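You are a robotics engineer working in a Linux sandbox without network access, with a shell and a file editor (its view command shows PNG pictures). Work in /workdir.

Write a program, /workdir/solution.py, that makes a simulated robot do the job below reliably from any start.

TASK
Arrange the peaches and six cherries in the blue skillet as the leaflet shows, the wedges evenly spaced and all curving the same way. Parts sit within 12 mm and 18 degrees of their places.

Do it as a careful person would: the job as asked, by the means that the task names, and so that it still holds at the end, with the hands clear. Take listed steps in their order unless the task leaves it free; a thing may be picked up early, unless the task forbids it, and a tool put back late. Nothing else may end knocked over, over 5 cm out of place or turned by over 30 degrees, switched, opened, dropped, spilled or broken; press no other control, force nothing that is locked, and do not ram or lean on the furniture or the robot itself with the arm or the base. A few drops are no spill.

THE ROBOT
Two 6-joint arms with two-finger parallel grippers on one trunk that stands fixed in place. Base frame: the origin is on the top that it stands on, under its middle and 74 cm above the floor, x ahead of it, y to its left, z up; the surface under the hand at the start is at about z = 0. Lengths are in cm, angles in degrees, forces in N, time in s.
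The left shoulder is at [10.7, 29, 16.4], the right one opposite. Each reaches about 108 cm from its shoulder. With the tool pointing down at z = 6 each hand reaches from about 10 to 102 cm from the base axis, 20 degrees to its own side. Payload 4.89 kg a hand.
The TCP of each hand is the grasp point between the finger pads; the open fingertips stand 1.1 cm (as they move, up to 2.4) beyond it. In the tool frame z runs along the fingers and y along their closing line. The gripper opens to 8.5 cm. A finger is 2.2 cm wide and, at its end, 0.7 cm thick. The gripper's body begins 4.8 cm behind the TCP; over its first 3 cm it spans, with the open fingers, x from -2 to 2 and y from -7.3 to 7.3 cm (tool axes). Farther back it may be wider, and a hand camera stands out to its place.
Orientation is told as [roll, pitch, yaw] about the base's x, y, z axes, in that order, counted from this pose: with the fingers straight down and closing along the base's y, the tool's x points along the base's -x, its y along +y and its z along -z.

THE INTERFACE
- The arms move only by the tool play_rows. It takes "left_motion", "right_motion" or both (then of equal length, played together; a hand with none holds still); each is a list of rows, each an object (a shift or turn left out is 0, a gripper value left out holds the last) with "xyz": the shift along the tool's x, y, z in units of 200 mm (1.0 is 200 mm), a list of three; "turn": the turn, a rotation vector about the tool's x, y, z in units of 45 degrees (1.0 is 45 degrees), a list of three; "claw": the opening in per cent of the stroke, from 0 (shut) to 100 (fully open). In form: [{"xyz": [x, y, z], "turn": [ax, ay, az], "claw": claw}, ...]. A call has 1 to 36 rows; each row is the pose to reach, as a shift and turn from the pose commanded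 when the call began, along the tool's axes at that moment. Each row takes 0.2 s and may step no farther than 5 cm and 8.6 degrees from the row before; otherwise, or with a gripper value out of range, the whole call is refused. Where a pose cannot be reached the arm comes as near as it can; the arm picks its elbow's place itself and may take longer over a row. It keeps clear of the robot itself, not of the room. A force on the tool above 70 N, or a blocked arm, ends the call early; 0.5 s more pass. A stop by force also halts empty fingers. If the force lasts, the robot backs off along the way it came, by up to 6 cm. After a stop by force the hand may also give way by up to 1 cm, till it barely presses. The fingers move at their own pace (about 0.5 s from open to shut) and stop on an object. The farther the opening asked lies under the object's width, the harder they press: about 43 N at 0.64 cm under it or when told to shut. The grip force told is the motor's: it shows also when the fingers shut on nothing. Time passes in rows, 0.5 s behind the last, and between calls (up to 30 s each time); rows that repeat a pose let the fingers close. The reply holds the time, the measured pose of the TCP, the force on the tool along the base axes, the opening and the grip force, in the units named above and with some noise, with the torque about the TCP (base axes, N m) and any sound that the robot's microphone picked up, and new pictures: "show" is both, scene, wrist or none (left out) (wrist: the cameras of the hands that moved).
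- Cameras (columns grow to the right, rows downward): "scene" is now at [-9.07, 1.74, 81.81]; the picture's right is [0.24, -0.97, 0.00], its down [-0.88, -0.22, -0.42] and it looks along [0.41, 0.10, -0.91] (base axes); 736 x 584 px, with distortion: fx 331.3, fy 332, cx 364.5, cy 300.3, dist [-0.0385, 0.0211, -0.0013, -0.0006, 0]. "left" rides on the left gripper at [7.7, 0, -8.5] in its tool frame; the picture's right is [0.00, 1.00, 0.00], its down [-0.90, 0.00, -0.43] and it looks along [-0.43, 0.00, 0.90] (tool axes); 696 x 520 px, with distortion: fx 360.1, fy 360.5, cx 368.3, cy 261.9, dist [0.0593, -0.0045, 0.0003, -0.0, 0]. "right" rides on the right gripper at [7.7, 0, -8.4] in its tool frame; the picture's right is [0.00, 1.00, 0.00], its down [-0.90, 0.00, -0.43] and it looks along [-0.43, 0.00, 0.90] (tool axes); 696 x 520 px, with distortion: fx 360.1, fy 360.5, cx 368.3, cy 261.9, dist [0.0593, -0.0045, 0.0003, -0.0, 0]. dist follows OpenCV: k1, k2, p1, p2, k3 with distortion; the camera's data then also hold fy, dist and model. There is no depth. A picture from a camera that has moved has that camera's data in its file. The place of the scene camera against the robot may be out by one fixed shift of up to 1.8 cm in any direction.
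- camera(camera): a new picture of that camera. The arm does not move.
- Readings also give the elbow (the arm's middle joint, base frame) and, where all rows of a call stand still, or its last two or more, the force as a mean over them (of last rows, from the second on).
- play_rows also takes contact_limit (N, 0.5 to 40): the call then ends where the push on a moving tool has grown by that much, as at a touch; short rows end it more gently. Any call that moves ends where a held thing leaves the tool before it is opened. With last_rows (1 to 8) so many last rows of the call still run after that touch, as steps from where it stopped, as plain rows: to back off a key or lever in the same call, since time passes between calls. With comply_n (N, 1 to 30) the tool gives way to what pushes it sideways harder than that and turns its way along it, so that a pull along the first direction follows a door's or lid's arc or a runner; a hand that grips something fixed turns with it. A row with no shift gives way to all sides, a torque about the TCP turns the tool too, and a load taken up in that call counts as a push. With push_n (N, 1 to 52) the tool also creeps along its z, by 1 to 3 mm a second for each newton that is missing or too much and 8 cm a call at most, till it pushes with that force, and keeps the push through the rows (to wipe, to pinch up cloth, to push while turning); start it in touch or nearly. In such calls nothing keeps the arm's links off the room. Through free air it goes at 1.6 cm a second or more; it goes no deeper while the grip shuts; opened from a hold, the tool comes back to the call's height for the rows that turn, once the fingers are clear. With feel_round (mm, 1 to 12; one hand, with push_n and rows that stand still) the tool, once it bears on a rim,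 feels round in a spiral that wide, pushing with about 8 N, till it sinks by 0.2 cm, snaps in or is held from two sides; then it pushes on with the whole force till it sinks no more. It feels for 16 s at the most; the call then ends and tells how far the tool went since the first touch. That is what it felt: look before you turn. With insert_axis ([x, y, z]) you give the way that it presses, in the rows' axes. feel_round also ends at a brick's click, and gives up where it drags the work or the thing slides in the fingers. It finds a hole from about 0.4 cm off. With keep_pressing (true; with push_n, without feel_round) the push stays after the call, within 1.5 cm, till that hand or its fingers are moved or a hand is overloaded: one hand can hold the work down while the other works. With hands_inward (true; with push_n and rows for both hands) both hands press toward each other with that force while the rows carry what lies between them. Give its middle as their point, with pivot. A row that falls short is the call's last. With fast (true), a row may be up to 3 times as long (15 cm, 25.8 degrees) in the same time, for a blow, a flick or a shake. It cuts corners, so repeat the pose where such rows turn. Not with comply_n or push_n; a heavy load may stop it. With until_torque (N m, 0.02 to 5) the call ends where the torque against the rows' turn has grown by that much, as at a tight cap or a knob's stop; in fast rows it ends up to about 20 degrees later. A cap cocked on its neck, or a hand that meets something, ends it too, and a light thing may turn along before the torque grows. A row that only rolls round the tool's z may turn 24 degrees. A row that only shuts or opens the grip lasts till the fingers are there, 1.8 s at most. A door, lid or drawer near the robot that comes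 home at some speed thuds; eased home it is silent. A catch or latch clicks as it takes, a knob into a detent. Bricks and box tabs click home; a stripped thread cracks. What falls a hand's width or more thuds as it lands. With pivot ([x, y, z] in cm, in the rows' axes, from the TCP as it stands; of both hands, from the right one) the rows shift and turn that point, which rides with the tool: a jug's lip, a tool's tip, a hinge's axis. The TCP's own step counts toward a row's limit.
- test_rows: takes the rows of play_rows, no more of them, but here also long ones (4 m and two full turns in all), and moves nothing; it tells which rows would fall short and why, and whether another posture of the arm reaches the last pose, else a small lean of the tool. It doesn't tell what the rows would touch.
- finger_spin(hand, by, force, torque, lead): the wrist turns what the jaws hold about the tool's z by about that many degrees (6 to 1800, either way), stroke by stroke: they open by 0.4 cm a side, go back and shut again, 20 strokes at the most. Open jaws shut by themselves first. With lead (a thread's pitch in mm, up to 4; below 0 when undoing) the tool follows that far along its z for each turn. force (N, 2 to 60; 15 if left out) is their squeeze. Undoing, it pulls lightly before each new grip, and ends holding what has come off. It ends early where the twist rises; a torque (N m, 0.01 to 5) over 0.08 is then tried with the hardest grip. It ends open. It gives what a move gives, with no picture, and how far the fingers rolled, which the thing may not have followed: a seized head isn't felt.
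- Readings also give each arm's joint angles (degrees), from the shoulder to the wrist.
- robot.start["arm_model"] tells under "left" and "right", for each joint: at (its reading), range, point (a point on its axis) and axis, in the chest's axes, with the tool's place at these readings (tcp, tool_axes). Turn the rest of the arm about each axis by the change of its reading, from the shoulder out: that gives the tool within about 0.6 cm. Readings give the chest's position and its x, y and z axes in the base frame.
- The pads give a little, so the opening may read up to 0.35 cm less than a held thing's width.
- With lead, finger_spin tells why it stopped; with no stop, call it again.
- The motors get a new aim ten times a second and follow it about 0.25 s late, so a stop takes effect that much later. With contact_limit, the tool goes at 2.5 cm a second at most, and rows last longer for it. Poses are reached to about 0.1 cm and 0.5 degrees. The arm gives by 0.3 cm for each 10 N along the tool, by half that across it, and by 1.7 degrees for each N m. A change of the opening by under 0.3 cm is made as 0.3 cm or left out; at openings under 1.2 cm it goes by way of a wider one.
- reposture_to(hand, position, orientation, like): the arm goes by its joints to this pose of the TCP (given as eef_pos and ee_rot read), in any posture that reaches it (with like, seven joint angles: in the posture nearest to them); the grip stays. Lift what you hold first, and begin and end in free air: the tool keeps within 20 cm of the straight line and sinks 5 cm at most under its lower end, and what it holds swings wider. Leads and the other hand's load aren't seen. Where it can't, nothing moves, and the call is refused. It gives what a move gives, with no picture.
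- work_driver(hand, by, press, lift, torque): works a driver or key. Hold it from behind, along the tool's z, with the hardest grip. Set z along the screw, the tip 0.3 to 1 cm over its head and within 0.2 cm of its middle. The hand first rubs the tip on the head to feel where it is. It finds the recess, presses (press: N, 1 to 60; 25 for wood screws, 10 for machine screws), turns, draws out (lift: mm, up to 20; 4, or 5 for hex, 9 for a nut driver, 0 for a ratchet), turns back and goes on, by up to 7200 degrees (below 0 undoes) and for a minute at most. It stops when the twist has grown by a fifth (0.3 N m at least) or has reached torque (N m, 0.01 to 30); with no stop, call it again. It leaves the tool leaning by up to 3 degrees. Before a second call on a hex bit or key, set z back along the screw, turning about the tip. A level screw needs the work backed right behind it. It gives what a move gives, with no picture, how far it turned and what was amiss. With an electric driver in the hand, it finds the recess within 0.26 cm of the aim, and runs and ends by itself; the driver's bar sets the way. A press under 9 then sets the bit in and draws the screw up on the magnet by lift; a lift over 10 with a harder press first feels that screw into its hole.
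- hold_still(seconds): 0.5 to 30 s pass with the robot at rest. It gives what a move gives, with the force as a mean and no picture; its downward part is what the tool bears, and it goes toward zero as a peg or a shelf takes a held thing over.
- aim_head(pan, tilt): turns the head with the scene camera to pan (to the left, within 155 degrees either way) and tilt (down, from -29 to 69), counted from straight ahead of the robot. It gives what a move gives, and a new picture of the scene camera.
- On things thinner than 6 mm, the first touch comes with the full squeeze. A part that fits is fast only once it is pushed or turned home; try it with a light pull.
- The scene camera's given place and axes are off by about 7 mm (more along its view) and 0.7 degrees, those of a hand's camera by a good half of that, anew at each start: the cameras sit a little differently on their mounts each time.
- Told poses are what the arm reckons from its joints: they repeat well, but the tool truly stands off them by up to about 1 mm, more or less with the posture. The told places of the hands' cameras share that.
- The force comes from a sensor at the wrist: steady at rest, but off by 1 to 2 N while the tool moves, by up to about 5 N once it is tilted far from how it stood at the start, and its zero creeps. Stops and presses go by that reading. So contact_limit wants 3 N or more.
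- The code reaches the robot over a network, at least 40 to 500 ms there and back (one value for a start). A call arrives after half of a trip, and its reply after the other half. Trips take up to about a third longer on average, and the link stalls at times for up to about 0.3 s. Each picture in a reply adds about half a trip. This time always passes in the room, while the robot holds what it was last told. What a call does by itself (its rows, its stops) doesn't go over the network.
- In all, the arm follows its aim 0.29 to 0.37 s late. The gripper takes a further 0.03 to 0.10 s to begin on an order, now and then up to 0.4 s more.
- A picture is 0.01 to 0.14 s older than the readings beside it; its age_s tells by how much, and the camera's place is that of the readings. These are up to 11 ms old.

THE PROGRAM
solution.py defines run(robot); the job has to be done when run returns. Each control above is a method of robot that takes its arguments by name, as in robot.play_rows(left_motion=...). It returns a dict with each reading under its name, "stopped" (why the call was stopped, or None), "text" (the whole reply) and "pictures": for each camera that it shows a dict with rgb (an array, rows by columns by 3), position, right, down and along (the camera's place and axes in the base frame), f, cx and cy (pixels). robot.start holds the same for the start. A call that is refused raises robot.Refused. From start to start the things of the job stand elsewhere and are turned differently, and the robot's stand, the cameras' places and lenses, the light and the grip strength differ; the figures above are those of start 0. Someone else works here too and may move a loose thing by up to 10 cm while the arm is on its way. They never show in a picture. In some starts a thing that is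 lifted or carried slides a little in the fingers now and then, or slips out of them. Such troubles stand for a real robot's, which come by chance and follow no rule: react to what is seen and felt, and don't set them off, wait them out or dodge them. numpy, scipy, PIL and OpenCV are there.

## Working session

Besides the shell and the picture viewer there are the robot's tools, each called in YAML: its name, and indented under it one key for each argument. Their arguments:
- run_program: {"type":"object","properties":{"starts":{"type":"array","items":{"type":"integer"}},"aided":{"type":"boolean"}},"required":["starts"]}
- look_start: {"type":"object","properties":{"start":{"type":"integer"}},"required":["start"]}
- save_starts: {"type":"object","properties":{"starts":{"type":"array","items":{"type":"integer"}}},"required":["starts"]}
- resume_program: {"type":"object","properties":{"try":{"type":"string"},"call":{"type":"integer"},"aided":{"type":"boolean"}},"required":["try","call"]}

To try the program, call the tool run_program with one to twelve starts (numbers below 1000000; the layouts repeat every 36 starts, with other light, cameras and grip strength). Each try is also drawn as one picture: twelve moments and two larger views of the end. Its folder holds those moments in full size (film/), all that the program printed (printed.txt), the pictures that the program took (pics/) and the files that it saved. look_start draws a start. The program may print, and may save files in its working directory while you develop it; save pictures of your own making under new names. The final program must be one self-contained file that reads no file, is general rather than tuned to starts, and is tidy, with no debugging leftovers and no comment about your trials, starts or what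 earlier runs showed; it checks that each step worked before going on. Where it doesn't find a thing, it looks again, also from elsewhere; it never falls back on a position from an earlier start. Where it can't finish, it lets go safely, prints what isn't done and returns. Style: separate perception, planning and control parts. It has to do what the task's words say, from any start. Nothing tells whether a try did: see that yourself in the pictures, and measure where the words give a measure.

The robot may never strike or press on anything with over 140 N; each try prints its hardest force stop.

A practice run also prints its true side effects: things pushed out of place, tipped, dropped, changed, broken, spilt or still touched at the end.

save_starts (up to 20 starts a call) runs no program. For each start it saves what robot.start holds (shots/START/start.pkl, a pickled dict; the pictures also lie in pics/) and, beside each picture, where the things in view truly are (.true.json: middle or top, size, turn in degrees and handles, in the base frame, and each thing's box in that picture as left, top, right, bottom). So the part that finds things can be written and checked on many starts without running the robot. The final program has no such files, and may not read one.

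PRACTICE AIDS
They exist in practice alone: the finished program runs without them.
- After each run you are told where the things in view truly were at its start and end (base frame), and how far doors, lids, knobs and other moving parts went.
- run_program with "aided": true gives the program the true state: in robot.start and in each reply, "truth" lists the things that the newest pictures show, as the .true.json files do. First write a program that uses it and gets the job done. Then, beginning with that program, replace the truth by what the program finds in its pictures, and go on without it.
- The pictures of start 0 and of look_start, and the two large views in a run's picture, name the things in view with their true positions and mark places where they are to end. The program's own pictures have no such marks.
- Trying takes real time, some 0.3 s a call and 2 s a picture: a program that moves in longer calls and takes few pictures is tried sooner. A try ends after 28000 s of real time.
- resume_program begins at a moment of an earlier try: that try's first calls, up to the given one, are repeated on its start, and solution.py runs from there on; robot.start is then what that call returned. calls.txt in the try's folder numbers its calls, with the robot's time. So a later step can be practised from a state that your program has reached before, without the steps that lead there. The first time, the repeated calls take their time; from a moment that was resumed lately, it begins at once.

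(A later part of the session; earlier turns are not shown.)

```bash
cd /workdir && cat src/50_control.py src/60_job.py dev/harness.py
```

```text
# ======================================================================================
# Control
# ======================================================================================

class Trouble(Exception):
    """A step did not go as planned, so that the worktop has to be looked over again."""


def spaced(start, way, step):
    """The way cut into steps that are short enough for one row each."""
    steps = []
    for goal in way:
        swing = Rotation.from_matrix(start.R.T @ goal.R).as_rotvec(degrees=True)
        count = max(1, math.ceil(np.linalg.norm(goal.p - start.p) / step), math.ceil(np.linalg.norm(swing) / 8))
        steps += [Pose(start.p + (goal.p - start.p) * share,
                       start.R @ Rotation.from_rotvec(swing * share, degrees=True).as_matrix())
                  for share in np.arange(1, count + 1) / count]
        start = goal
    return steps


def mismatch(a, b):
    """How far two poses differ, five degrees counting as a centimetre."""
    return np.linalg.norm(a.p - b.p) + math.degrees(Rotation.from_matrix(a.R.T @ b.R).magnitude()) / 5


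class Arm:
    """One arm with its gripper and its camera."""

    MOST_ROWS = 36

    def __init__(self, robot, side):
        self.robot, self.side = robot, side
        self.kinematics = Kinematics(robot.start['arm_model'][side], np.array(robot.start['chest position']))
        self.rest = Pose(self.kinematics.base + [31, 6 if side == 'left' else -6, 33], tool_axes(0))
        self.misfit, self.white = None, None
        self.load, self.taken_from = None, None
        self.read(robot.start)
        self.aim = self.pose

    def read(self, reply):
        axes = Rotation.from_euler('xyz', reply[self.side + '_ee_rot'], degrees=True).as_matrix() @ TOOL_DOWN
        self.pose = Pose(np.array(reply[self.side + '_eef_pos'], float), axes)
        self.gap, self.grip = reply[self.side + '_finger_gap'], reply[self.side + '_gripper_force']

    def look(self):
        data = self.robot.camera(camera=self.side)['pictures'][self.side]
        hand = self.pose.p + fingertip_corners(self.pose.R, self.gap + 0.6)
        if self.load:
            hand = np.vstack([hand + self.pose.R @ [side, 0, 1] for side in (-3, 3)])
        picture = Picture(data, self.misfit, self.white, hand)
        self.white = picture.white
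        return picture

    # ------------------------------------------------------------ moving

    def rows(self, poses, gap=None):
        """The poses as rows. Their turns run on past half a turn, as the way through them does."""
        to_tool, rows, before = self.aim.R.T, [], np.zeros(3)
        for pose in poses:
            swing = Rotation.from_matrix(to_tool @ pose.R).as_rotvec(degrees=True)
            if np.linalg.norm(swing - before) > 180:
                swing *= 1 - 360 / np.linalg.norm(swing)
            before = swing
            rows.append({'xyz': (to_tool @ (pose.p - self.aim.p) / 20).tolist(), 'turn': (swing / 45).tolist()})
            if gap is not None:
                rows[-1]['claw'] = 100 * gap / OPEN
        return {self.side + '_motion': rows}

    def play(self, poses, gap=None, **options):
        """One call of the robot. Returns why it stopped early, or None."""
        reply = self.robot.play_rows(**self.rows(poses, gap), **options)
        self.read(reply)
        arrived = not reply['stopped'] and mismatch(self.pose, poses[-1]) < 0.6
        self.aim = poses[-1] if arrived else self.pose
        return reply['stopped']

    def move(self, way, gap=None, step=4.5, contact=None):
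        """Go through these poses. Returns False if the contact force was met before the end."""
        steps = spaced(self.aim, way, step)
        options = {} if contact is None else {'contact_limit': contact}
        for _ in range(12):
            batch = steps[:self.MOST_ROWS]
            stopped = self.play(batch, gap, **options)
            if self.load and not self.holds(self.load):
                lost, self.load = self.load, None
                raise Trouble(f'the {lost.name} slipped out of the jaws')
            if not stopped:
                done = len(batch)
            elif 'left the tool' in stopped:
                done = int(np.argmin([mismatch(self.aim, pose) for pose in batch]))
            elif contact and 'as much as was asked' in stopped:
                return False
            else:
                raise Trouble(stopped)
            if done == len(steps):
                return True
            steps = spaced(self.aim, steps[done:], step + 0.01)
        raise Trouble(f'the {self.side} arm keeps being stopped')

    def short_rows(self, way):
        """The numbers of the poses on a way that the robot says it would not reach."""
        listed = re.search(r'fall short: row ([\d, ]+)', self.robot.test_rows(**self.rows(way))['text'])
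        return [int(number) for number in re.findall(r'\d+', listed.group(1))] if listed else []

    def can_go(self, pose):
        *_, roomiest = self.kinematics.routes(self.aim, pose)
        return not {len(roomiest) - 1, len(roomiest)} & set(self.short_rows(roomiest))

    def travel(self, pose, gap=None):
        """Go to a pose by the lowest way that is clear, or else by the roomiest."""
        ways = list(self.kinematics.routes(self.aim, pose))
        self.move(next((way for way in ways[:-1] if not self.short_rows(way)), ways[-1]), gap)
        if mismatch(self.pose, pose) > 0.6:
            self.move([pose])
        if mismatch(self.pose, pose) > 0.6:
            raise Trouble(f'the {self.side} arm fell short')

    def rise(self):
        """Go straight up to the height of travel, gently at first."""
        lifts = [lift for lift in (0.5, 1.4, 2.5) if self.aim.p[2] + lift < TRAVEL_HEIGHT]
        self.move([self.aim.raised(lift) for lift in lifts] + [hover(self.aim)])

    def descend(self, pose):
        """Come down on a pose, feeling for anything in the way. Returns how far above it the hand stops."""
        self.move([hover(pose, self.aim.p[2] - 1), pose.raised(2.4), *(pose.raised(0.4 * n) for n in range(5, -1, -1))],
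                  contact=3.5)
        return self.aim.p[2] - pose.p[2]

    # ------------------------------------------------------------ handling fruit

    def jaws(self, gap):
        self.play([self.aim], gap)

    def holds(self, kind):
        return self.grip > 1.0 and self.gap > kind.asked_gap + 0.03

    def take(self, stance):
        """Take a piece, starting above it with open jaws."""
        kind = stance.piece.kind
        if self.descend(stance.pose.raised(0.4 if kind is WEDGE else 0)) > 0.25:
            raise Trouble(f'a finger met something at the {kind.name}')
        if kind is WEDGE:
            self.move([stance.pose.raised(-0.7)], step=0.1, contact=3)
            lift = self.aim.p[2] - stance.pose.p[2] + 0.15
            for gaps in ((kind.open_gap,), (2.3,), (kind.near_gap, kind.held_gap)):
                self.move([grasp_pose(stance.piece, stance.hold, gap).raised(lift) for gap in gaps], gaps[0])
        else:
            self.jaws(kind.near_gap)
        self.jaws(kind.asked_gap)
        if not self.holds(kind):
            raise Trouble(f'the jaws did not get the {kind.name}')
        self.load, self.taken_from = kind, stance
        self.rise()

    def put(self, stance):
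        """Set the held piece down, starting above its place. Returns False if something is in the way."""
        kind = self.load
        pose = grasp_pose(stance.piece, stance.hold, kind.held_gap).raised(0.2 if kind is WEDGE else 0.05)
        clear = self.descend(pose) < 0.9
        if clear:
            self.load = None
            self.jaws(kind.release_gap)
        self.rise()
        return clear

    def push(self, poses):
        """Push along these poses with a fingertip, starting above the first."""
        if self.descend(poses[0]) < 0.3:
            self.move(poses[1:], step=0.4, contact=4)
            self.move([self.aim.shifted(0.6 * (poses[0].p - poses[1].p))])
        self.rise()


# ======================================================================================
# The job
# ======================================================================================

AIMED, ALLOWED = (0.6, 9.0), (1.0, 15.0)


def fits(piece, place, tolerance):
    distance, angle = tolerance
    turned = abs(wrap(piece.yaw - place.yaw)) if place.kind is WEDGE else 0
    return piece.kind is place.kind and apart(piece.at, place.at) <= distance and turned <= angle


class Job:
    def __init__(self, robot):
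        self.robot = robot
        self.left, self.right = Arm(robot, 'left'), Arm(robot, 'right')
        self.busy = [self.left, self.right]
        self.world = None
        self.tries = Counter()
        self.troubles = 0

    # ------------------------------------------------------------ taking turns

    def clear_hands(self, but=None):
        for arm in [arm for arm in self.busy if arm is not but]:
            arm.move([hover(arm.aim, arm.rest.p[2])])
            arm.travel(arm.rest)
            self.busy.remove(arm)

    def use(self, arm):
        """A planner for this arm, with the other one out of its way."""
        self.clear_hands(but=arm)
        self.busy = [arm]
        return Planner(self.world, arm.kinematics, arm.can_go)

    def arm_at(self, point):
        return self.left if point[1] > self.world.skillet.centre[1] else self.right

    # ------------------------------------------------------------ looking

    def view(self, arm, point, height, spin=None):
        pose = self.use(arm).view(point, height, arm.aim.spin if spin is None else spin)
        if pose is None:
            raise Trouble(f'the {arm.side} hand finds no place to look from')
        arm.travel(pose, None if arm.load else OPEN)
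        return arm.look()

    def two_views(self, arm, point, spin):
        """Two pictures of a place from side by side, the nearer one first."""
        sides = sorted((point + side * heading(spin + 90) for side in (-5, 5)), key=lambda side: apart(side, arm.aim.p))
        return [self.view(arm, side, 26, spin) for side in sides]

    def note_pieces(self, pictures):
        self.world.pieces = find_pieces(pictures, self.world)

    def find_dishes(self):
        self.clear_hands()
        for pan, tilt in ((0, 65), (20, 60), (-20, 60), (0, 50)):
            picture = Picture(self.robot.aim_head(pan=pan, tilt=tilt)['pictures']['scene'])
            centre = spot_skillet(picture)
            handle = None if centre is None else find_handle(picture, centre)
            if handle is not None:
                return World(Skillet(centre, handle), find_trays(picture))
        raise Trouble('the skillet is not to be seen')

    def measure_skillet(self, arm):
        skillet = self.world.skillet
        pictures = self.two_views(arm, skillet.centre, skillet.handle + 90)
        rough = spot_skillet(pictures[0])
        centres = [] if rough is None else [fit_rim(picture, rough, 2.0) for picture in pictures]
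        if not centres or any(centre is None for centre in centres):
            raise Trouble('the skillet is not where it was')
        centre = np.mean(centres, axis=0)
        if arm.misfit is None:
            views = pictures + [self.view(arm, centre, 16, arm.aim.spin + 120) for _ in range(2)]
            arm.misfit, centre = calibrate(views, centre)
            pictures = [Picture(picture.data, arm.misfit, arm.white, picture.hand) for picture in pictures]
        handles = [handle for picture in pictures if (handle := find_handle(picture, centre)) is not None]
        handle = bearing(sum(map(heading, handles))) if handles else skillet.handle
        self.world.pieces = [piece for piece in self.world.pieces if not self.world.in_skillet(piece.at)]
        self.world.skillet = Skillet(centre, handle)
        self.note_pieces(pictures)

    def measure_tray(self, arm, index):
        for _ in range(3):
            tray = self.world.trays[index]
            middle = tray.mean(axis=0)
            short_side = min(tray[1] - tray[0], tray[2] - tray[1], key=np.linalg.norm)
            pictures = self.two_views(arm, middle, bearing(short_side * np.sign(short_side[0])))
            seen = min(find_trays(pictures[0]), key=lambda other: apart(other.mean(axis=0), middle), default=tray)
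            self.world.trays[index] = seen
            if apart(seen.mean(axis=0), middle) < 3.5:
                break
        self.note_pieces(pictures)

    def look_over(self, arm):
        """Measure the skillet and the trays on this arm's side, with the fruit in and near them."""
        self.measure_skillet(arm)
        for index, tray in enumerate(self.world.trays):
            if self.arm_at(tray.mean(axis=0)) is arm:
                self.measure_tray(arm, index)

    def survey(self):
        self.world = self.find_dishes()
        for arm in (self.left, self.right):
            self.look_over(arm)

    # ------------------------------------------------------------ moving fruit

    def sort_out(self, step):
        """The indices of a step's places that are not yet filled, and its pieces that lie in none."""
        places = self.world.skillet.pattern()[step]
        loose = [piece for piece in self.world.pieces if piece.kind is places[0].kind and piece.lies_flat]
        unfilled = []
        for index, place in enumerate(places):
            tolerance = AIMED if self.tries[step, index] < 3 else ALLOWED
            settled = next((piece for piece in loose if fits(piece, place, tolerance)), None)
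            if settled:
                loose.remove(settled)
            else:
                unfilled.append(index)
        return unfilled, loose

    def look_again(self, arm, piece):
        """The piece as the hand over it sees it now."""
        now = follow(arm.look(), self.world, piece)
        self.world.pieces.remove(piece)
        if now is None:
            raise Trouble(f'the {piece.kind.name} does not lie as it should')
        self.world.pieces.append(now)
        return now

    def fetch(self, arm, piece, stance):
        """Take a piece up. Returns False if a closer look calls for a new plan."""
        arm.travel(hover(stance.pose), piece.kind.open_gap)
        now = self.look_again(arm, piece)
        if not fits(now, piece, (1.0, 10.0)):
            return False
        turned = now if piece.kind is WEDGE else replace(now, yaw=stance.piece.yaw)
        arm.take(replace(stance, piece=turned, pose=grasp_pose(turned, stance.hold, piece.kind.open_gap)))
        self.world.pieces.remove(now)
        return True

    def deliver(self, arm, hold, step, index):
        for _ in range(3):
            place = self.world.skillet.pattern()[step][index]
            stance = self.use(arm).place_stance(place, hold, None)
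            if stance is None:
                raise Trouble(f'there is no room for the {place.kind.name}')
            arm.travel(hover(stance.pose))
            centre = fit_rim(arm.look(), self.world.skillet.centre, 0.8)
            if centre is not None and apart(centre, self.world.skillet.centre) < 0.4 and arm.put(stance):
                self.tries[step, index] += 1
                self.world.pieces.append(stance.piece)
                self.look_again(arm, stance.piece)
                return
            self.measure_skillet(arm)
        raise Trouble(f'the {place.kind.name} could not be set down')

    def turn_a_wedge(self, arm, wedges):
        planner = self.use(arm)
        angles = [(planner.needed_turn(wedge), wedge) for wedge in wedges]
        for angle, wedge in sorted([pair for pair in angles if pair[0]], key=lambda pair: abs(pair[0])):
            poses = planner.push(wedge, angle)
            if poses:
                arm.travel(hover(poses[0]), PUSH_GAP)
                wedge = self.look_again(arm, wedge)
                poses = self.use(arm).push(wedge, angle)
                if poses and mismatch(hover(poses[0]), arm.aim) < 3:
                    arm.push(poses)
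                    self.look_again(arm, wedge)
                return True
        return False

    def advance(self, step, unfilled, loose):
        """Do one thing toward filling a step's places."""
        places = self.world.skillet.pattern()[step]
        for arm in (self.left, self.right) if loose[0].kind is WEDGE else (self.right, self.left):
            planner = self.use(arm)
            for index, pieces in planner.order(places, unfilled, loose):
                transfer = planner.transfer(pieces, places[index])
                if transfer:
                    piece, stance = transfer
                    if self.fetch(arm, piece, stance):
                        self.deliver(arm, stance.hold, step, index)
                    return
            if loose[0].kind is WEDGE and self.turn_a_wedge(arm, loose):
                return
        raise Trouble(f'no {loose[0].kind.name} can be taken')

    def recover(self):
        """Free the working hand after a trouble, and have the worktop looked over again."""
        for arm in self.busy:
            if arm.load:
                arm.travel(hover(arm.taken_from.pose))
                arm.put(arm.taken_from)
            arm.jaws(min(arm.gap + 1.2, OPEN))
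            arm.rise()
        self.look_over(self.busy[0])

    def fill(self, step):
        """Fill the places of one step. Returns whether any fruit had to be moved."""
        moved, troubled, inspected = False, False, False
        for _ in range(40):
            try:
                if troubled:
                    self.recover()
                    troubled = False
                unfilled, loose = self.sort_out(step)
                if unfilled and loose:
                    moved, inspected = True, False
                    self.advance(step, unfilled, loose)
                elif moved and not inspected:
                    self.measure_skillet(self.busy[0])
                    inspected = True
                else:
                    break
            except Trouble as trouble:
                print(f'{trouble}; looking again')
                troubled = True
                self.troubles += 1
                if self.troubles > 3: raise
        return moved

    def arrange(self):
        self.survey()
        for _ in range(3):
            if not any([self.fill(step) for step in range(3)]):
                break


def run(robot):
    job = Job(robot)
    try:
        job.arrange()
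    finally:
        job.clear_hands()


# ---- dev harness
import pickle, time as _time, traceback
np.set_printoptions(precision=2, suppress=True, linewidth=200)
DEV = {'truth': [], 'n': 0, 'time': 0, 'log': [], 'depth': 0}
_TR = open('trace.txt', 'w')
def trace(*a):
    print('%4d %6.1f' % (DEV['n'], DEV['time']), ' ' * DEV['depth'], *a, file=_TR, flush=True)
class Spy:
    def __init__(self, robot):
        self.r = robot; self.start = robot.start; self.Refused = robot.Refused
    def __getattr__(self, name):
        def call(**kw):
            DEV['n'] += 1
            r = getattr(self.r, name)(**kw)
            DEV['time'] = r.get('time', DEV['time'])
            if r.get('pictures'):
                DEV['truth'] = r.get('truth', [])
                job = DEV.get('job')
                DEV['log'].append(dict(n=DEV['n'], cam=list(r['pictures']), truth=r.get('truth'), arms=job and {a.side: dict(misfit=a.misfit, white=a.white, p=a.pose.p, R=a.pose.R, gap=a.gap, load=a.load and a.load.name) for a in (job.left, job.right)},
                    world=job and job.world and dict(centre=job.world.skillet.centre, handle=job.world.skillet.handle, trays=list(job.world.trays), pieces=[(p.kind.name, p.at, p.yaw, p.roll, p.pitch, p.propped) for p in job.world.pieces])))
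            if name == 'play_rows':
                s = 'left' if 'left_motion' in kw else 'right'
                trace('.', s[0], len(kw[s + '_motion']), np.array(r[s + '_eef_pos']), 'gap %.2f grip %.1f F' % (r[s + '_finger_gap'], r[s + '_gripper_force']), np.array(r[s + '_wrist_force']), (r['stopped'] or '')[:90], r.get('sound', ''))
            elif name == 'test_rows' and 'fall short' in r['text']:
                trace('?', r['text'][:130])
            return r
        return call
def _short(x):
    if isinstance(x, Piece): return '%s%s/%.0f' % (x.kind.name[-5:], x.at, wrap(x.yaw)) + ('' if x.lies_flat else ' roll %.0f pitch %.0f %s' % (x.roll, x.pitch, 'propped' * x.propped))
    if isinstance(x, Stance): return '[%s s%d t%d c%.1f]' % (_short(x.piece), x.hold.spin, x.hold.tilt, x.cost)
    if isinstance(x, Arm): return x.side
    if isinstance(x, Pose): return 'P%s' % x.p
    if isinstance(x, (list, tuple)): return '<%d>' % len(x) if len(x) > 3 else '(' + ' '.join(map(_short, x)) + ')'
    if isinstance(x, (Picture, World)): return ''
    if isinstance(x, Kind): return x.name
    if isinstance(x, float): return '%.2f' % x
    return str(x)[:70]
def _wrap(cls, name):
    f = getattr(cls, name, None)
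    if f is None: return
    def g(self, *a, **k):
        trace(name, *map(_short, a)); DEV['depth'] += 1
        try:
            r = f(self, *a, **k)
            if r is not None and not isinstance(r, Picture): trace('->', _short(r))
            return r
        except Trouble as e:
            trace('TROUBLE', e); raise
        finally: DEV['depth'] -= 1
    setattr(cls, name, g)
for _n in [n for n, v in vars(Job).items() if callable(v) and n not in ('__init__', 'use', 'arm_at', 'sort_out', 'clear_hands', 'places')]: _wrap(Job, _n)
for _n in ('take', 'put', 'push', 'slide', 'descend'): _wrap(Arm, _n)
_init = Job.__init__
def _init2(self, robot): DEV['job'] = self; _init(self, robot)
Job.__init__ = _init2
KINDS = {'peach wedge': WEDGE, 'peach half': HALF, 'candied cherry': CHERRY}
_note = Job.note_pieces
def _note2(self, pictures):
    old = list(self.world.pieces); _note(self, pictures)
    for p in self.world.pieces:
        if p in old: continue
        c = [t for t in DEV['truth'] or [] if KINDS.get(t['name']) is p.kind and apart(t['centre'], p.at) < 2]
        t = min(c, key=lambda t: apart(t['centre'], p.at), default=None)
        trace('  seen', _short(p), t and 'err %.2f %.0f tilt %.0f z %.1f' % (apart(t['centre'], p.at), wrap(p.yaw - t['yaw']) * (p.kind is WEDGE), t.get('tilt', 0), t['centre'][2]))
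    trace('  count', dict(Counter(p.kind.name for p in self.world.pieces)))
Job.note_pieces = _note2
_run = run
def run(robot):
    t0 = _time.time()
    try: _run(Spy(robot))
    except Trouble as e: print('TROUBLE', e)
    finally:
        job = DEV['job']
        pickle.dump(DEV['log'], open('log.pkl', 'wb'))
        if job.world: print('skillet', job.world.skillet.centre[:2], '%.1f' % job.world.skillet.handle, 'real %.0f' % (_time.time() - t0))
```

```bash
cd /workdir && cat src/30_pictures.py src/35_fruit.py
```

```text
# ======================================================================================
# Perception
# ======================================================================================

class Picture:
    """A camera's picture, with the means to go between its pixels and places in the room.

    `misfit` corrects the camera's told place: a shift and a rotation vector in its own axes.
    `white` is the colour that the pale worktop has for this camera.
    `hand` holds points on the fingertips, and on what they hold, in front of a hand's camera.
    """

    def __init__(self, data, misfit=None, white=None, hand=None):
        self.data, self.hand = data, hand
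        misfit = np.zeros(6) if misfit is None else misfit
        told = np.column_stack([data['right'], data['down'], data['along']])
        self.position = data['position'] + told @ misfit[:3]
        self.axes = told @ Rotation.from_rotvec(misfit[3:], degrees=True).as_matrix()
        self.lens = np.array([[data['f'], 0, data['cx']], [0, data.get('fy', data['f']), data['cy']], [0, 0, 1]])
        self.distortion = np.array(data.get('dist', np.zeros(5)), float)
        self.rgb = data['rgb']
        self.white = self.worktop_colour() if white is None else white

    @cached_property
    def colour(self):
        """The picture with the worktop's colour as (1, 1, 1)."""
        return cv2.GaussianBlur(np.float32(self.rgb / self.white), (0, 0), 0.7)

    def worktop_colour(self):
        colours = self.sample(np.float32(self.rgb), level_grid(WORKTOP, 0, 1.0)).reshape(-1, 3)
        colours = colours[colours.max(axis=1) < 250]
        return np.median(colours[colours.min(axis=1) >= np.median(colours.min(axis=1))], axis=0)

    def project(self, points):
        """The pixels of these points; far outside the picture for points that lie out of view."""
        local = (points - self.position) @ self.axes
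        depth = np.maximum(local[..., 2], 1e-3)
        x, y = np.clip(local[..., 0] / depth, -2, 2), np.clip(local[..., 1] / depth, -2, 2)
        k1, k2, p1, p2, k3 = self.distortion
        r2 = x * x + y * y
        radial = 1 + r2 * (k1 + r2 * (k2 + r2 * k3))
        bent = np.stack([x * radial + 2 * p1 * x * y + p2 * (r2 + 2 * x * x),
                         y * radial + 2 * p2 * x * y + p1 * (r2 + 2 * y * y)], axis=-1)
        return np.where((r2 < 3)[..., None], bent * np.diag(self.lens)[:2] + self.lens[:2, 2], -1000)

    def on_level(self, pixels, height):
        """The points at this height that the pixels show."""
        flat = cv2.undistortPoints(np.float64(pixels).reshape(-1, 1, 2), self.lens, self.distortion)[:, 0]
        rays = np.column_stack([flat, np.ones(len(flat))]) @ self.axes.T
        return self.position + rays * ((height - self.position[2]) / rays[:, 2])[:, None]

    def looks_down_on(self, point):
        """Whether the camera sees a point steeply enough to judge what lies there."""
        return apart(point, self.position) < 1.2 * (self.position[2] - point[2])

    def sample(self, image, points):
        """The values of an image at a two-dimensional array of points; NaN where out of view."""
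        pixels = np.float32(self.project(points))
        return cv2.remap(image, pixels, None, cv2.INTER_LINEAR, borderValue=(math.nan,) * 4)


WORKTOP = (0, 70, -60, 60)
USUAL_MISFIT = np.array([0.3, 0.3, 0.7, 0.3, 0.3, 0.3])


def level_grid(bounds, height, spacing):
    x, y = np.meshgrid(np.arange(*bounds[:2], spacing), np.arange(*bounds[2:], spacing), indexing='ij')
    return np.dstack([x, y, np.full(x.shape, float(height))])


def disc(inner, outer):
    """A kernel that takes the mean over a ring with these radii in pixels."""
    radius = np.hypot(*np.mgrid[-outer:outer + 1, -outer:outer + 1])
    ring = np.float32((radius >= inner) & (radius <= outer))
    return ring / ring.sum()


def blueness(picture):
    red, _, blue = cv2.split(picture.colour)
    return np.maximum(blue - 1.15 * red, 0)


# ---------------------------------------------------------------- the skillet

def spot_skillet(picture):
    """The rough middle of the skillet, as a warm-coloured disc in a dark ring; or None."""
    grid = level_grid(WORKTOP, RIM_HEIGHT - 0.5, 0.5)
    colour = picture.sample(picture.colour, grid)
    warm = np.float32(colour[..., 0] > 1.8 * colour[..., 2] + 0.05)
    dark = np.float32(colour[..., 0] < 0.3)
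    score = cv2.filter2D(warm, -1, disc(0, 18)) * cv2.filter2D(dark, -1, disc(24, 27))
    best = np.unravel_index(np.argmax(score), score.shape)
    return grid[best] * [1, 1, 0] if score[best] > 0.25 else None


def rim_pixels(picture, centre, search):
    """The pixels where the skillet's inside meets its blue rim, sought round a rough middle."""
    radii = RIM_RADIUS + np.arange(-search, search + 0.5, 0.04)
    points = centre + UP * RIM_HEIGHT + around(120)[:, None] * radii[:, None]
    blue = cv2.GaussianBlur(picture.sample(blueness(picture), points), (9, 1), 1.5)
    found = []
    for profile, line in zip(blue, points):
        if np.isnan(profile).any() or profile.max() < 0.07:
            continue
        first = np.argmax(profile > profile.max() / 2)
        if first > 0:
            share = (profile.max() / 2 - profile[first - 1]) / (profile[first] - profile[first - 1])
            found.append(line[first - 1] + share * (line[first] - line[first - 1]))
    return picture.project(np.reshape(found, (-1, 3)))


def rim_errors(picture, pixels, centre):
    return np.hypot(*(picture.on_level(pixels, RIM_HEIGHT)[:, :2] - centre[:2]).T) - RIM_RADIUS


def fit_rim(picture, centre, search):
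    """The middle of the rim that is seen near a rough middle, or None if too little of it fits."""
    for width, tolerance in ((search, 0.4), (0.7, 0.15)):
        pixels = rim_pixels(picture, centre, width)
        if len(pixels) < 20:
            return None
        fit = least_squares(lambda xy: rim_errors(picture, pixels, xy), centre[:2], loss='cauchy', f_scale=tolerance)
        centre = np.append(fit.x, 0)
    return centre if np.sum(np.abs(fit.fun) < 0.3) >= 20 else None


def find_handle(picture, centre):
    """The bearing of the skillet's handle, or None if the picture does not show it."""
    directions = around(720)
    points = centre + UP * HANDLE_HEIGHT + directions[:, None] * np.arange(15.5, 21, 0.25)[:, None]
    blue = picture.sample(blueness(picture), points)
    share = np.mean(blue > 0.06, axis=1)
    offsets = np.arange(-24, 25)
    windows = (np.arange(720)[:, None] + offsets) % 720
    scores = share[windows] @ np.where(np.abs(offsets) < 8, 1 / 15, np.where(np.abs(offsets) > 14, -1 / 20, 0))
    window = windows[np.argmax(scores)]
    if scores.max() < 0.7 or np.isnan(blue[window]).any():
        return None
    return bearing(share[window] @ directions[window])


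def calibrate(views, centre):
    """A hand camera's misfit and the skillet's middle, from several views of the rim."""
    misfit = np.zeros(6)
    for search in (1.5, 0.6):
        pictures = [Picture(view.data, misfit, view.white) for view in views]
        rims = [(picture, rim_pixels(picture, centre, search)) for picture in pictures]

        def errors(x):
            parts = [rim_errors(Picture(picture.data, x[:6], picture.white), pixels, x[6:])
                     for picture, pixels in rims if len(pixels)]
            return np.concatenate([search * np.arctan(part / search * 4) / 0.4 for part in parts] + [x[:6] / USUAL_MISFIT])

        fit = least_squares(errors, np.r_[misfit, centre[:2]])
        misfit, centre = fit.x[:6], np.append(fit.x[6:], 0)
    return misfit, centre


# ---------------------------------------------------------------- the trays

def find_trays(picture):
    """The corners of the green trays, as far as the picture shows them."""
    spacing = 0.15
    grid = level_grid(WORKTOP, TRAY_RIM_HEIGHT, spacing)
    red, green, blue = cv2.split(picture.sample(picture.colour, grid))
    mask = np.uint8((green > 1.12 * red + 0.02) & (green > 1.04 * blue))
    mask = cv2.morphologyEx(mask, cv2.MORPH_OPEN, np.ones((3, 3)))
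    mask = cv2.morphologyEx(mask, cv2.MORPH_CLOSE, np.ones((7, 7)))
    trays = []
    for contour in cv2.findContours(mask, cv2.RETR_EXTERNAL, cv2.CHAIN_APPROX_SIMPLE)[0]:
        if cv2.contourArea(contour) * spacing ** 2 > 50:
            corners = cv2.boxPoints(cv2.minAreaRect(contour))[:, ::-1] * spacing + grid[0, 0, :2]
            trays.append(np.column_stack([corners, np.zeros(4)]))
    return trays


# ---------------------------------------------------------------- the fruit

STRAYING = 16.0  # how far from the dishes fruit is looked for


def cherry_votes(picture):
    """For each pixel, from 1 where it has a cherry's colour to -1 where it has not."""
    red, green, blue = cv2.split(picture.colour)
    purple = ((red + blue) / 2 - green) / (red + 0.05)
    votes = np.minimum((purple - 0.17) / 0.04, (red - np.maximum(green, blue) - 0.03) / 0.03)
    return with_glints(np.clip(votes, -1, 1), picture, widest=0.5)


def peach_votes(picture):
    """For each pixel, from 1 where it has a peach's colour to -1 where it has not.

    Peach is yellower than the caramel. A sheen adds white light, which leaves the hue of the
    squared colours as it is; where the sheen washes the colour out, a pixel says little.
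    """
    red, green, blue = cv2.split(picture.colour)
    hue = (green ** 2 - blue ** 2) / np.maximum(red ** 2 - blue ** 2, 1e-3)
    plain = np.minimum((green - (red + blue) / 2 - 0.011) / 0.015, (red - blue - 0.14) / 0.05)
    shiny = np.minimum.reduce([(hue - 0.36) / 0.025, (red - blue - 0.2) / 0.05, (0.8 * red - blue) / 0.04])
    not_green = np.where(picture.rgb[..., 0] > 245, 1, (red - green) / 0.04)
    pale = np.clip((green - 0.35) / 0.25, 0, 1) * (red > green - 0.1)
    votes = np.clip(np.minimum(np.maximum(plain, shiny), not_green), 0.7 * pale - 1, 1)
    return with_glints(votes, picture, widest=1.3)


def with_glints(votes, picture, widest):
    """The votes with bright gaps of up to this width, and the small holes in patches, counted for the colour."""
    scale = picture.lens[0, 0] / picture.position[2]
    size = 2 * round(widest * scale / 2) + 1
    patches = np.uint8(votes > 0.5)
    bridged = cv2.morphologyEx(patches, cv2.MORPH_CLOSE, cv2.getStructuringElement(cv2.MORPH_ELLIPSE, (size, size)))
    patches |= bridged & (picture.colour[..., 0] > 0.95) & (picture.colour[..., 0] > picture.colour[..., 1] - 0.2)
    _, gaps, facts, _ = cv2.connectedComponentsWithStats(1 - patches, connectivity=4)
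    small = facts[:, cv2.CC_STAT_AREA] < (3 * widest * scale) ** 2
    return np.where((patches > 0) | small[gaps], np.maximum(votes, 0.7), votes)


def hull_mask(shape, pixels):
    return cv2.fillConvexPoly(np.zeros(shape[:2], np.uint8), cv2.convexHull(np.int32(pixels)), 1) > 0


def open_view(picture, skillet, inside):
    """Where the picture shows the skillet's inside, or else what lies outside it, without the hand in the way."""
    height, width = shape = picture.rgb.shape[:2]
    rim = picture.project(skillet.centre + around(90) * RIM_RADIUS + UP * RIM_HEIGHT)
    foot = picture.project(skillet.centre + around(90) * CARAMEL_RADIUS)
    area = hull_mask(shape, rim) if inside else ~hull_mask(shape, np.vstack([rim, foot]))
    tips = picture.project(picture.hand)
    sides = [[x, y] for x in (0, width) for y in (0.7 * height, height)]
    return area & ~hull_mask(shape, np.vstack([tips, sides]))


class Evidence:
    """The votes of one picture for fruit of a kind's colour; they are 0 where it shows nothing."""

    def __init__(self, picture, kind, skillet, inside):
        self.picture, self.shown = picture, open_view(picture, skillet, inside)
        self.votes = (cherry_votes if kind is CHERRY else peach_votes)(picture) * self.shown
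        self.unexplained = self.votes.copy()

    def cover(self, piece):
        """The window of the picture round a piece, the piece's silhouette in it, and its whole area."""
        pixels = self.picture.project(piece.surface)
        low = np.int32(pixels.min(axis=(0, 1)))
        size = np.minimum(np.int32(pixels.max(axis=(0, 1))) + 2 - low, 400)
        mask = np.zeros(size[::-1], np.uint8)
        rings = np.int32((pixels - low) * 16)
        for first in range(0, len(rings) - 1, 3):
            cv2.fillConvexPoly(mask, cv2.convexHull(rings[first:first + 4].reshape(-1, 2)), 1, cv2.LINE_8, 4)
        (left, top), (right, bottom) = np.clip([low, low + size], 0, self.shown.shape[::-1])
        inner = mask[max(top - low[1], 0):, max(left - low[0], 0):][:bottom - top, :right - left]
        return np.s_[top:bottom, left:right], inner > 0, max(cv2.countNonZero(mask), 1)

    def pixel_size(self, point):
        return max((point - self.picture.position) @ self.picture.axes[:, 2], 1.0) / self.picture.lens[0, 0]

    def gain(self, piece):
        """The square centimetres of fruit that a piece would explain, less those that speak against it."""
        window, mask, _ = self.cover(piece)
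        return self.unexplained[window][mask].sum() * self.pixel_size(piece.at) ** 2

    def share_shown(self, piece):
        window, mask, area = self.cover(piece)
        return self.shown[window][mask].sum() / area

    def agreement(self, piece):
        """The mean vote on as much of the piece as is shown."""
        window, mask, _ = self.cover(piece)
        return self.votes[window][mask].sum() / max(self.shown[window][mask].sum(), 1)

    def leave_to_explain(self, pieces):
        self.unexplained = self.votes.copy()
        for piece in pieces:
            window, mask, _ = self.cover(piece)
            self.unexplained[window][mask] = np.minimum(self.votes[window][mask], 0)

    def thick_spots(self, height, least):
        """Points at a height under the middles of unexplained patches that are at least so thick."""
        depth = cv2.distanceTransform(np.uint8(self.unexplained > 0.3), cv2.DIST_L2, 3)
        rows, columns = np.nonzero((depth > 2.5) & (depth == cv2.dilate(depth, np.ones((21, 21)))))
        if not len(rows):
            return []
        points = self.picture.on_level(np.column_stack([columns, rows]), height)
        return [(2 * radius * self.pixel_size(point), point) for radius, point in zip(depth[rows, columns], points)
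                if 2 * radius * self.pixel_size(point) > least and self.picture.looks_down_on(point)]


def climb(piece, views, steps, rounds):
    """Move a piece by ever smaller steps to where it explains the most. Returns its gain and the piece."""
    def moved(piece, change):
        at = piece.at + turn(UP, piece.yaw) @ change[:3]
        return replace(piece, at=at, yaw=piece.yaw + change[3], roll=piece.roll + change[4], pitch=piece.pitch + change[5])

    changes = np.diag(steps)[np.nonzero(steps)]
    changes = np.vstack([changes, -changes])
    best, floor = sum(view.gain(piece) for view in views), piece.at[2] - 1e-6
    for _ in range(12 * rounds):
        before = best
        for change in changes:
            trial = moved(piece, change)
            gain = sum(view.gain(trial) for view in views) if trial.at[2] > floor else -math.inf
            if gain > best:
                best, piece = gain, trial
        if best == before:
            changes, rounds = changes / 2, rounds - 1
            if not rounds:
                break
    return best, piece


def fit_flat(piece, views, step, rounds):
    return climb(piece, views, step * np.array([1, 1, 0, 18 * (piece.kind is WEDGE), 0, 0]), rounds)


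def fit_freely(piece, views):
    """The best fit of a piece that may be propped up or turned over; it takes more than one view."""
    steps = np.array([0.5, 0.5, 0.5, 12, 20, 12]) * ([1, 1, 1, 0, 0, 0] if piece.kind is CHERRY else 1)
    rolls = {WEDGE: range(-115, 245, 45), HALF: (0, 180), CHERRY: (0,)}[piece.kind]
    fits = [climb(replace(piece, roll=roll, pitch=0.0, propped=True), views, steps, 3) for roll in rolls]
    return max(fits, key=lambda fit: fit[0])


def fit_at(spot, kind, views, world):
    """The gain and the piece of a kind that best explains a thick spot."""
    at = np.append(spot[:2], world.support_at(spot, kind))
    fits = [fit_flat(Piece(kind, at, yaw), views, 0.8, 2) for yaw in range(0, 360, 45 if kind is WEDGE else 360)]
    fits = [fit_flat(piece, views, 0.2, 2) for _, piece in sorted(fits, key=lambda fit: -fit[0])[:3]]
    return max(fits, key=lambda fit: fit[0])


def settle(piece, views, world):
    """A piece's exact place, and how it lies if it does not seem to lie flat."""
    floor = np.append(piece.at[:2], world.support_at(piece.at, piece.kind))
    gain, piece = fit_flat(replace(piece, at=floor), views, 0.15, 3)
    if min(view.agreement(piece) for view in views) < 0.85:
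        others = [fit_freely(piece, views)]
        if piece.kind is WEDGE:
            boat_gain, boat = fit_flat(replace(piece, roll=ON_ITS_BACK), views, 0.6, 4)
            others.append((boat_gain * 1.06, boat))
        other_gain, other = max(others, key=lambda fit: fit[0])
        if other_gain > 1.15 * gain:
            return other
    return piece


def explain(views, world, kinds, wanted):
    """The pieces of these kinds that explain the views' patches, the thickest patch first."""
    pieces, tried = [], []
    while len(tried) < 30:
        spots = [spot for view in views for spot in view.thick_spots(TRAY_FLOOR + 1, 0.9)
                 if wanted(spot[1]) and all(apart(spot[1], other) > 0.8 for other in tried)]
        if not spots:
            break
        _, spot = max(spots, key=lambda spot: spot[0])
        tried.append(spot)
        fits = [fit_at(spot, kind, views, world) for kind in kinds]
        fits = [(gain, piece) for gain, piece in fits if gain > piece.kind.least_area * len(views)]
        if fits:
            pieces.append(max(fits, key=lambda fit: fit[0])[1])
        for view in views:
            view.leave_to_explain(pieces)
    for index, piece in enumerate(pieces):
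        for view in views:
            view.leave_to_explain(pieces[:index] + pieces[index + 1:])
        pieces[index] = settle(piece, views, world)
    return pieces


def find_pieces(pictures, world):
    """The world's pieces, with those that all of these pictures show found anew."""
    found, kept = [], []
    for inside, kinds in product((True, False), ((HALF, WEDGE), (CHERRY,))):
        views = [Evidence(picture, kinds[0], world.skillet, inside) for picture in pictures]

        def shown(piece):
            return all(view.picture.looks_down_on(piece.at) and view.share_shown(piece) > 0.75 for view in views)

        def wanted(point):
            return world.in_skillet(point) == inside and world.on_a_dish(point, margin=STRAYING)

        found += filter(shown, explain(views, replace(world, pieces=found), kinds, wanted))
        kept += [piece for piece in world.pieces
                 if piece.kind in kinds and world.in_skillet(piece.at) == inside and not shown(piece)]
    return found + [piece for piece in kept if not replace(world, pieces=found).nearest(piece.kind, piece.at, 1.2)]


def follow(picture, world, piece):
    """A piece as one picture shows it at about its known place; None if it does not lie so there."""
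    view = Evidence(picture, piece.kind, world.skillet, world.in_skillet(piece.at))
    if view.share_shown(piece) < 0.6:
        return piece
    view.leave_to_explain([other for other in world.pieces
                           if other is not piece and (other.kind is CHERRY) == (piece.kind is CHERRY)])
    _, now = fit_flat(piece, [view], 0.5, 4)
    return now if view.agreement(now) > piece.kind.least_agreement else None
```

```bash
cd /workdir && cat tmp/lib.py tmp/ed.py tmp/s3.py dev/e30.py; ls runs | tail -20; ls start0 start0/pics
```

```text
import glob,pickle,json,sys,time
exec(''.join(open(f).read() for f in sorted(glob.glob('/workdir/src/*.py'))))
np.set_printoptions(precision=2,suppress=True,linewidth=200)
def start(i): return pickle.load(open(f'/workdir/shots/{i}/start.pkl','rb'))
def things(s):
    T={}
    for f in glob.glob(f'/workdir/shots/{s}/pics/*.true.json'):
        d=json.load(open(f)); d=d if isinstance(d,list) else d.get('things',d)
        for t in d: T[(t['name'],tuple(t['centre']))]=t
    return list(T.values())
def load(png):
    d={k:(np.array(v) if isinstance(v,list) else v) for k,v in json.load(open(png[:-4]+'.json')).items()}
    d['rgb']=cv2.imread(png)[:,:,::-1].copy(); return d
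def sheet(ims,k,path='/workdir/tmp/a.png',scale=1):
    ims=list(ims)
    while len(ims)%k: ims.append(np.zeros_like(ims[0]))
    im=np.vstack([np.hstack(ims[i:i+k]) for i in range(0,len(ims),k)])
    if scale!=1: im=cv2.resize(im,None,fx=scale,fy=scale,interpolation=cv2.INTER_AREA if scale<1 else cv2.INTER_NEAREST)
    cv2.imwrite(path,im[:,:,::-1] if im.ndim==3 else im)
def runlog(run):
    D=glob.glob(f'/workdir/runs/{run}*')[0]; L=pickle.load(open(D+'/log.pkl','rb'))
    F=sorted([f for f in glob.glob(D+'/pics/*.png') if not f.split('/')[-1].startswith('000_')],key=lambda f:int(f.split('/')[-1].split('_')[0]))
    assert len(F)==len(L),(len(F),len(L))
    for l,f in zip(L,F): l['png']=f
    return L
def show(run,ns,k=3,scale=0.75):
    L=runlog(run); ims=[]
    for n in ns:
        l=min([l for l in L if l['cam']!=['scene']],key=lambda l:abs(l['n']-n)); im=cv2.imread(l['png'])[:,:,::-1].copy()
        cv2.putText(im,str(l['n']),(5,25),0,0.8,(255,255,0),2); ims.append(im)
    sheet(ims,k,scale=scale)
KINDS = {'peach wedge': WEDGE, 'peach half': HALF, 'candied cherry': CHERRY, 'cherry': CHERRY}
def cases(run):
    L=runlog(run); last=L[-1]['arms']
    for l in L:
        side=l['cam'][0]
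        if side=='scene' or not l['world'] or l['arms'][side]['misfit'] is None: continue
        a=l['arms'][side]; w=l['world']
        world=World(Skillet(w['centre'],w['handle']),w['trays'],[Piece(KINDS[n],*r) for n,*r in w['pieces']])
        pic=Picture(load(l['png']),a['misfit'],a['white']); pic.hand=a['p']+fingertip_corners(a['R'],a['gap']+0.6); T=[]
        if a['load']: pic.hand=np.vstack([pic.hand+a['R']@[s,0,1] for s in (-3,3)])
        for t in l['truth'] or []:
            if t['name'] in KINDS:
                k=KINDS[t['name']]; c=np.array(t['centre'],float); rest={WEDGE:0.6,HALF:1.2,CHERRY:0.8}[k]
                p=Piece(k,c-UP*rest,t['yaw']); p.t=t; T.append(p)
        yield l,pic,world,T
def sil(pic,piece):
    m=np.zeros(pic.rgb.shape[:2],np.uint8); px=pic.project(piece.surface)
    for a,b in zip(px,px[1:]): cv2.fillConvexPoly(m,cv2.convexHull(np.int32(np.vstack([a,b])*16)),1,cv2.LINE_8,4)
    return m
def sub(path,a,b):
    path='/workdir/src/'+path if not path.startswith('/') else path
    s=open(path).read(); assert s.count(a)==1,(path,a,s.count(a)); open(path,'w').write(s.replace(a,b))
def between(path,a,b,new):
    path='/workdir/src/'+path if not path.startswith('/') else path
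    s=open(path).read(); i=s.index(a); j=s.index(b,i) if b else len(s); open(path,'w').write(s[:i]+new+s[j:])
exec(open('/workdir/tmp/lib.py').read())
model,out=pickle.load(open('runs/034_start2/self.pkl','rb')); K=Kinematics(model['left'],np.array([0,0,16.41]))
sh=K.base+UP*16.41
def clear2(pose,gap,points):
    local=(points-pose.p)@pose.R; local[:,1]=np.abs(local[:,1]); boxes=hand_boxes(gap)[:,None]
    beyond=np.maximum(boxes[...,:3]-local,local-boxes[...,3:]); return np.linalg.norm(np.maximum(beyond,0),axis=-1).min(axis=1)
def margin(pose,gap):
    j=K.solve(pose)
    if j is None: return -9,-9
    lat=-K.forward(j)[2][1]
    d=clear2(pose,gap,np.array([sh+lat*t for t in (0,5,10,15)]+[K.base+UP*z for z in (4,10)]))
    return 159-j[2],(d-[8.3,8.3,8.3,8.3,8.3,7.3]).min()
if __name__=='__main__':
  data=pickle.load(open('tmp/self.pkl','rb'))
  m=np.array([margin(b,g)[1] for g,r,a,b in data if 'body' in r and margin(b,g)[0]>0.7]); print('blocked',np.percentile(m,[50,90,95,99,100]))
  print('lean bearing rel. to outward; min r for hold0/hold180: final only | +axis approach | +vertical approach')
  for rel in range(-180,180,20):
    row=[]
    for mode in (0,1,2):
      for hold in WEDGE_HOLDS:
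        best=None
        for r in np.arange(36,11,-0.5):
            p=grasp_pose(Piece(WEDGE,K.base+[r,0,0.5],rel-90),hold,3.0)
            P=[p]+[[],[p.shifted(p.back*d) for d in (4,8)],[p.raised(d) for d in (4,7.5)]][mode]
            if min(min(margin(q,3.0)) for q in P)<0.3: break
            best=r
        row.append(best)
    print(rel,row)

np.set_printoptions(precision=2, suppress=True)
def truth_near(robot,arm,c):
    r=robot.camera(camera=arm.side)
    T=[t for t in r['truth'] if t['name']=='peach wedge']
    t=min(T,key=lambda t:apart(t['centre'],c)); return np.array(t['centre']),t['yaw'],t['tilt']
def shove(L,c,b,floor,h,gap,spin,d0,d1,rise=0,tilt=0,toward=0):
    R=tool_axes(spin,tilt,toward); C=fingertip_corners(R,gap); off=np.append(C.mean(0)[:2],C[:,2].min())
    a=Pose(np.append((c+heading(b)*d0)[:2],floor+h)-off,R); e=Pose(np.append((c+heading(b)*d1)[:2],floor+h+rise)-off,R)
    L.travel(hover(a),gap)
    if L.descend(a)>0.3: L.rise(); return 'blocked'
    ok=L.move([e],step=0.4,contact=4); L.rise()
    return ok
def near0(a,ref=0): return (a-ref+90)%180-90+ref
def run(robot):
    L=Arm(robot,'left'); R=Arm(robot,'right'); S=np.array([34.9,-3.05,0])
    # the arm model is given for the readings at which it was made
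    L.travel(Pose(S+UP*20,tool_axes(0)),0)
    T=robot.camera(camera='left')['truth']
    print([(t['centre'],t['yaw'],t['tilt']) for t in T if apart(t['centre'],S)<13 and 'wedge' in t['name']])
    t=[t for t in T if 'wedge' in t['name'] and t['tilt']>60][0]; c,y,t=np.array(t['centre']),t['yaw'],t['tilt']
    for k,(gap,sp,h,rise) in enumerate(VARIANTS):
        b=y+90
        if heading(b)@(S+[-1,8,0]-c)<0: b+=180
        half=0.7 if sp==0 else 1.1
        ok=shove(L,c,b,0.9,h,gap,near0(y+sp),-1.6-half,1.8-half,rise)
        c2,y2,t=truth_near(robot,L,c); print('right',gap,sp,h,rise,ok,c2-c,y2,t); c,y=c2,y2
        if t<40: break
VARIANTS=[(0,0,1.3,0.5),(0,0,1.6,0),(3.4,90,1.0,0.6),(3.4,90,1.5,0.3),(4.2,90,1.6,0.2),(0,0,1.0,1.0)]
026_start0
026_start49
027_start0
027_start49
028_start0
029_start19
029_start34
029_start7
030_start13
031_start0
031_start13
032_start13
032_start15
032_start26
033_start1
033_start2
033_start5
034_start2
035_start13
036_start13
start0:
pics

start0/pics:
000_left.json
000_left.png
000_right.json
000_right.png
000_scene.json
000_scene.png
```

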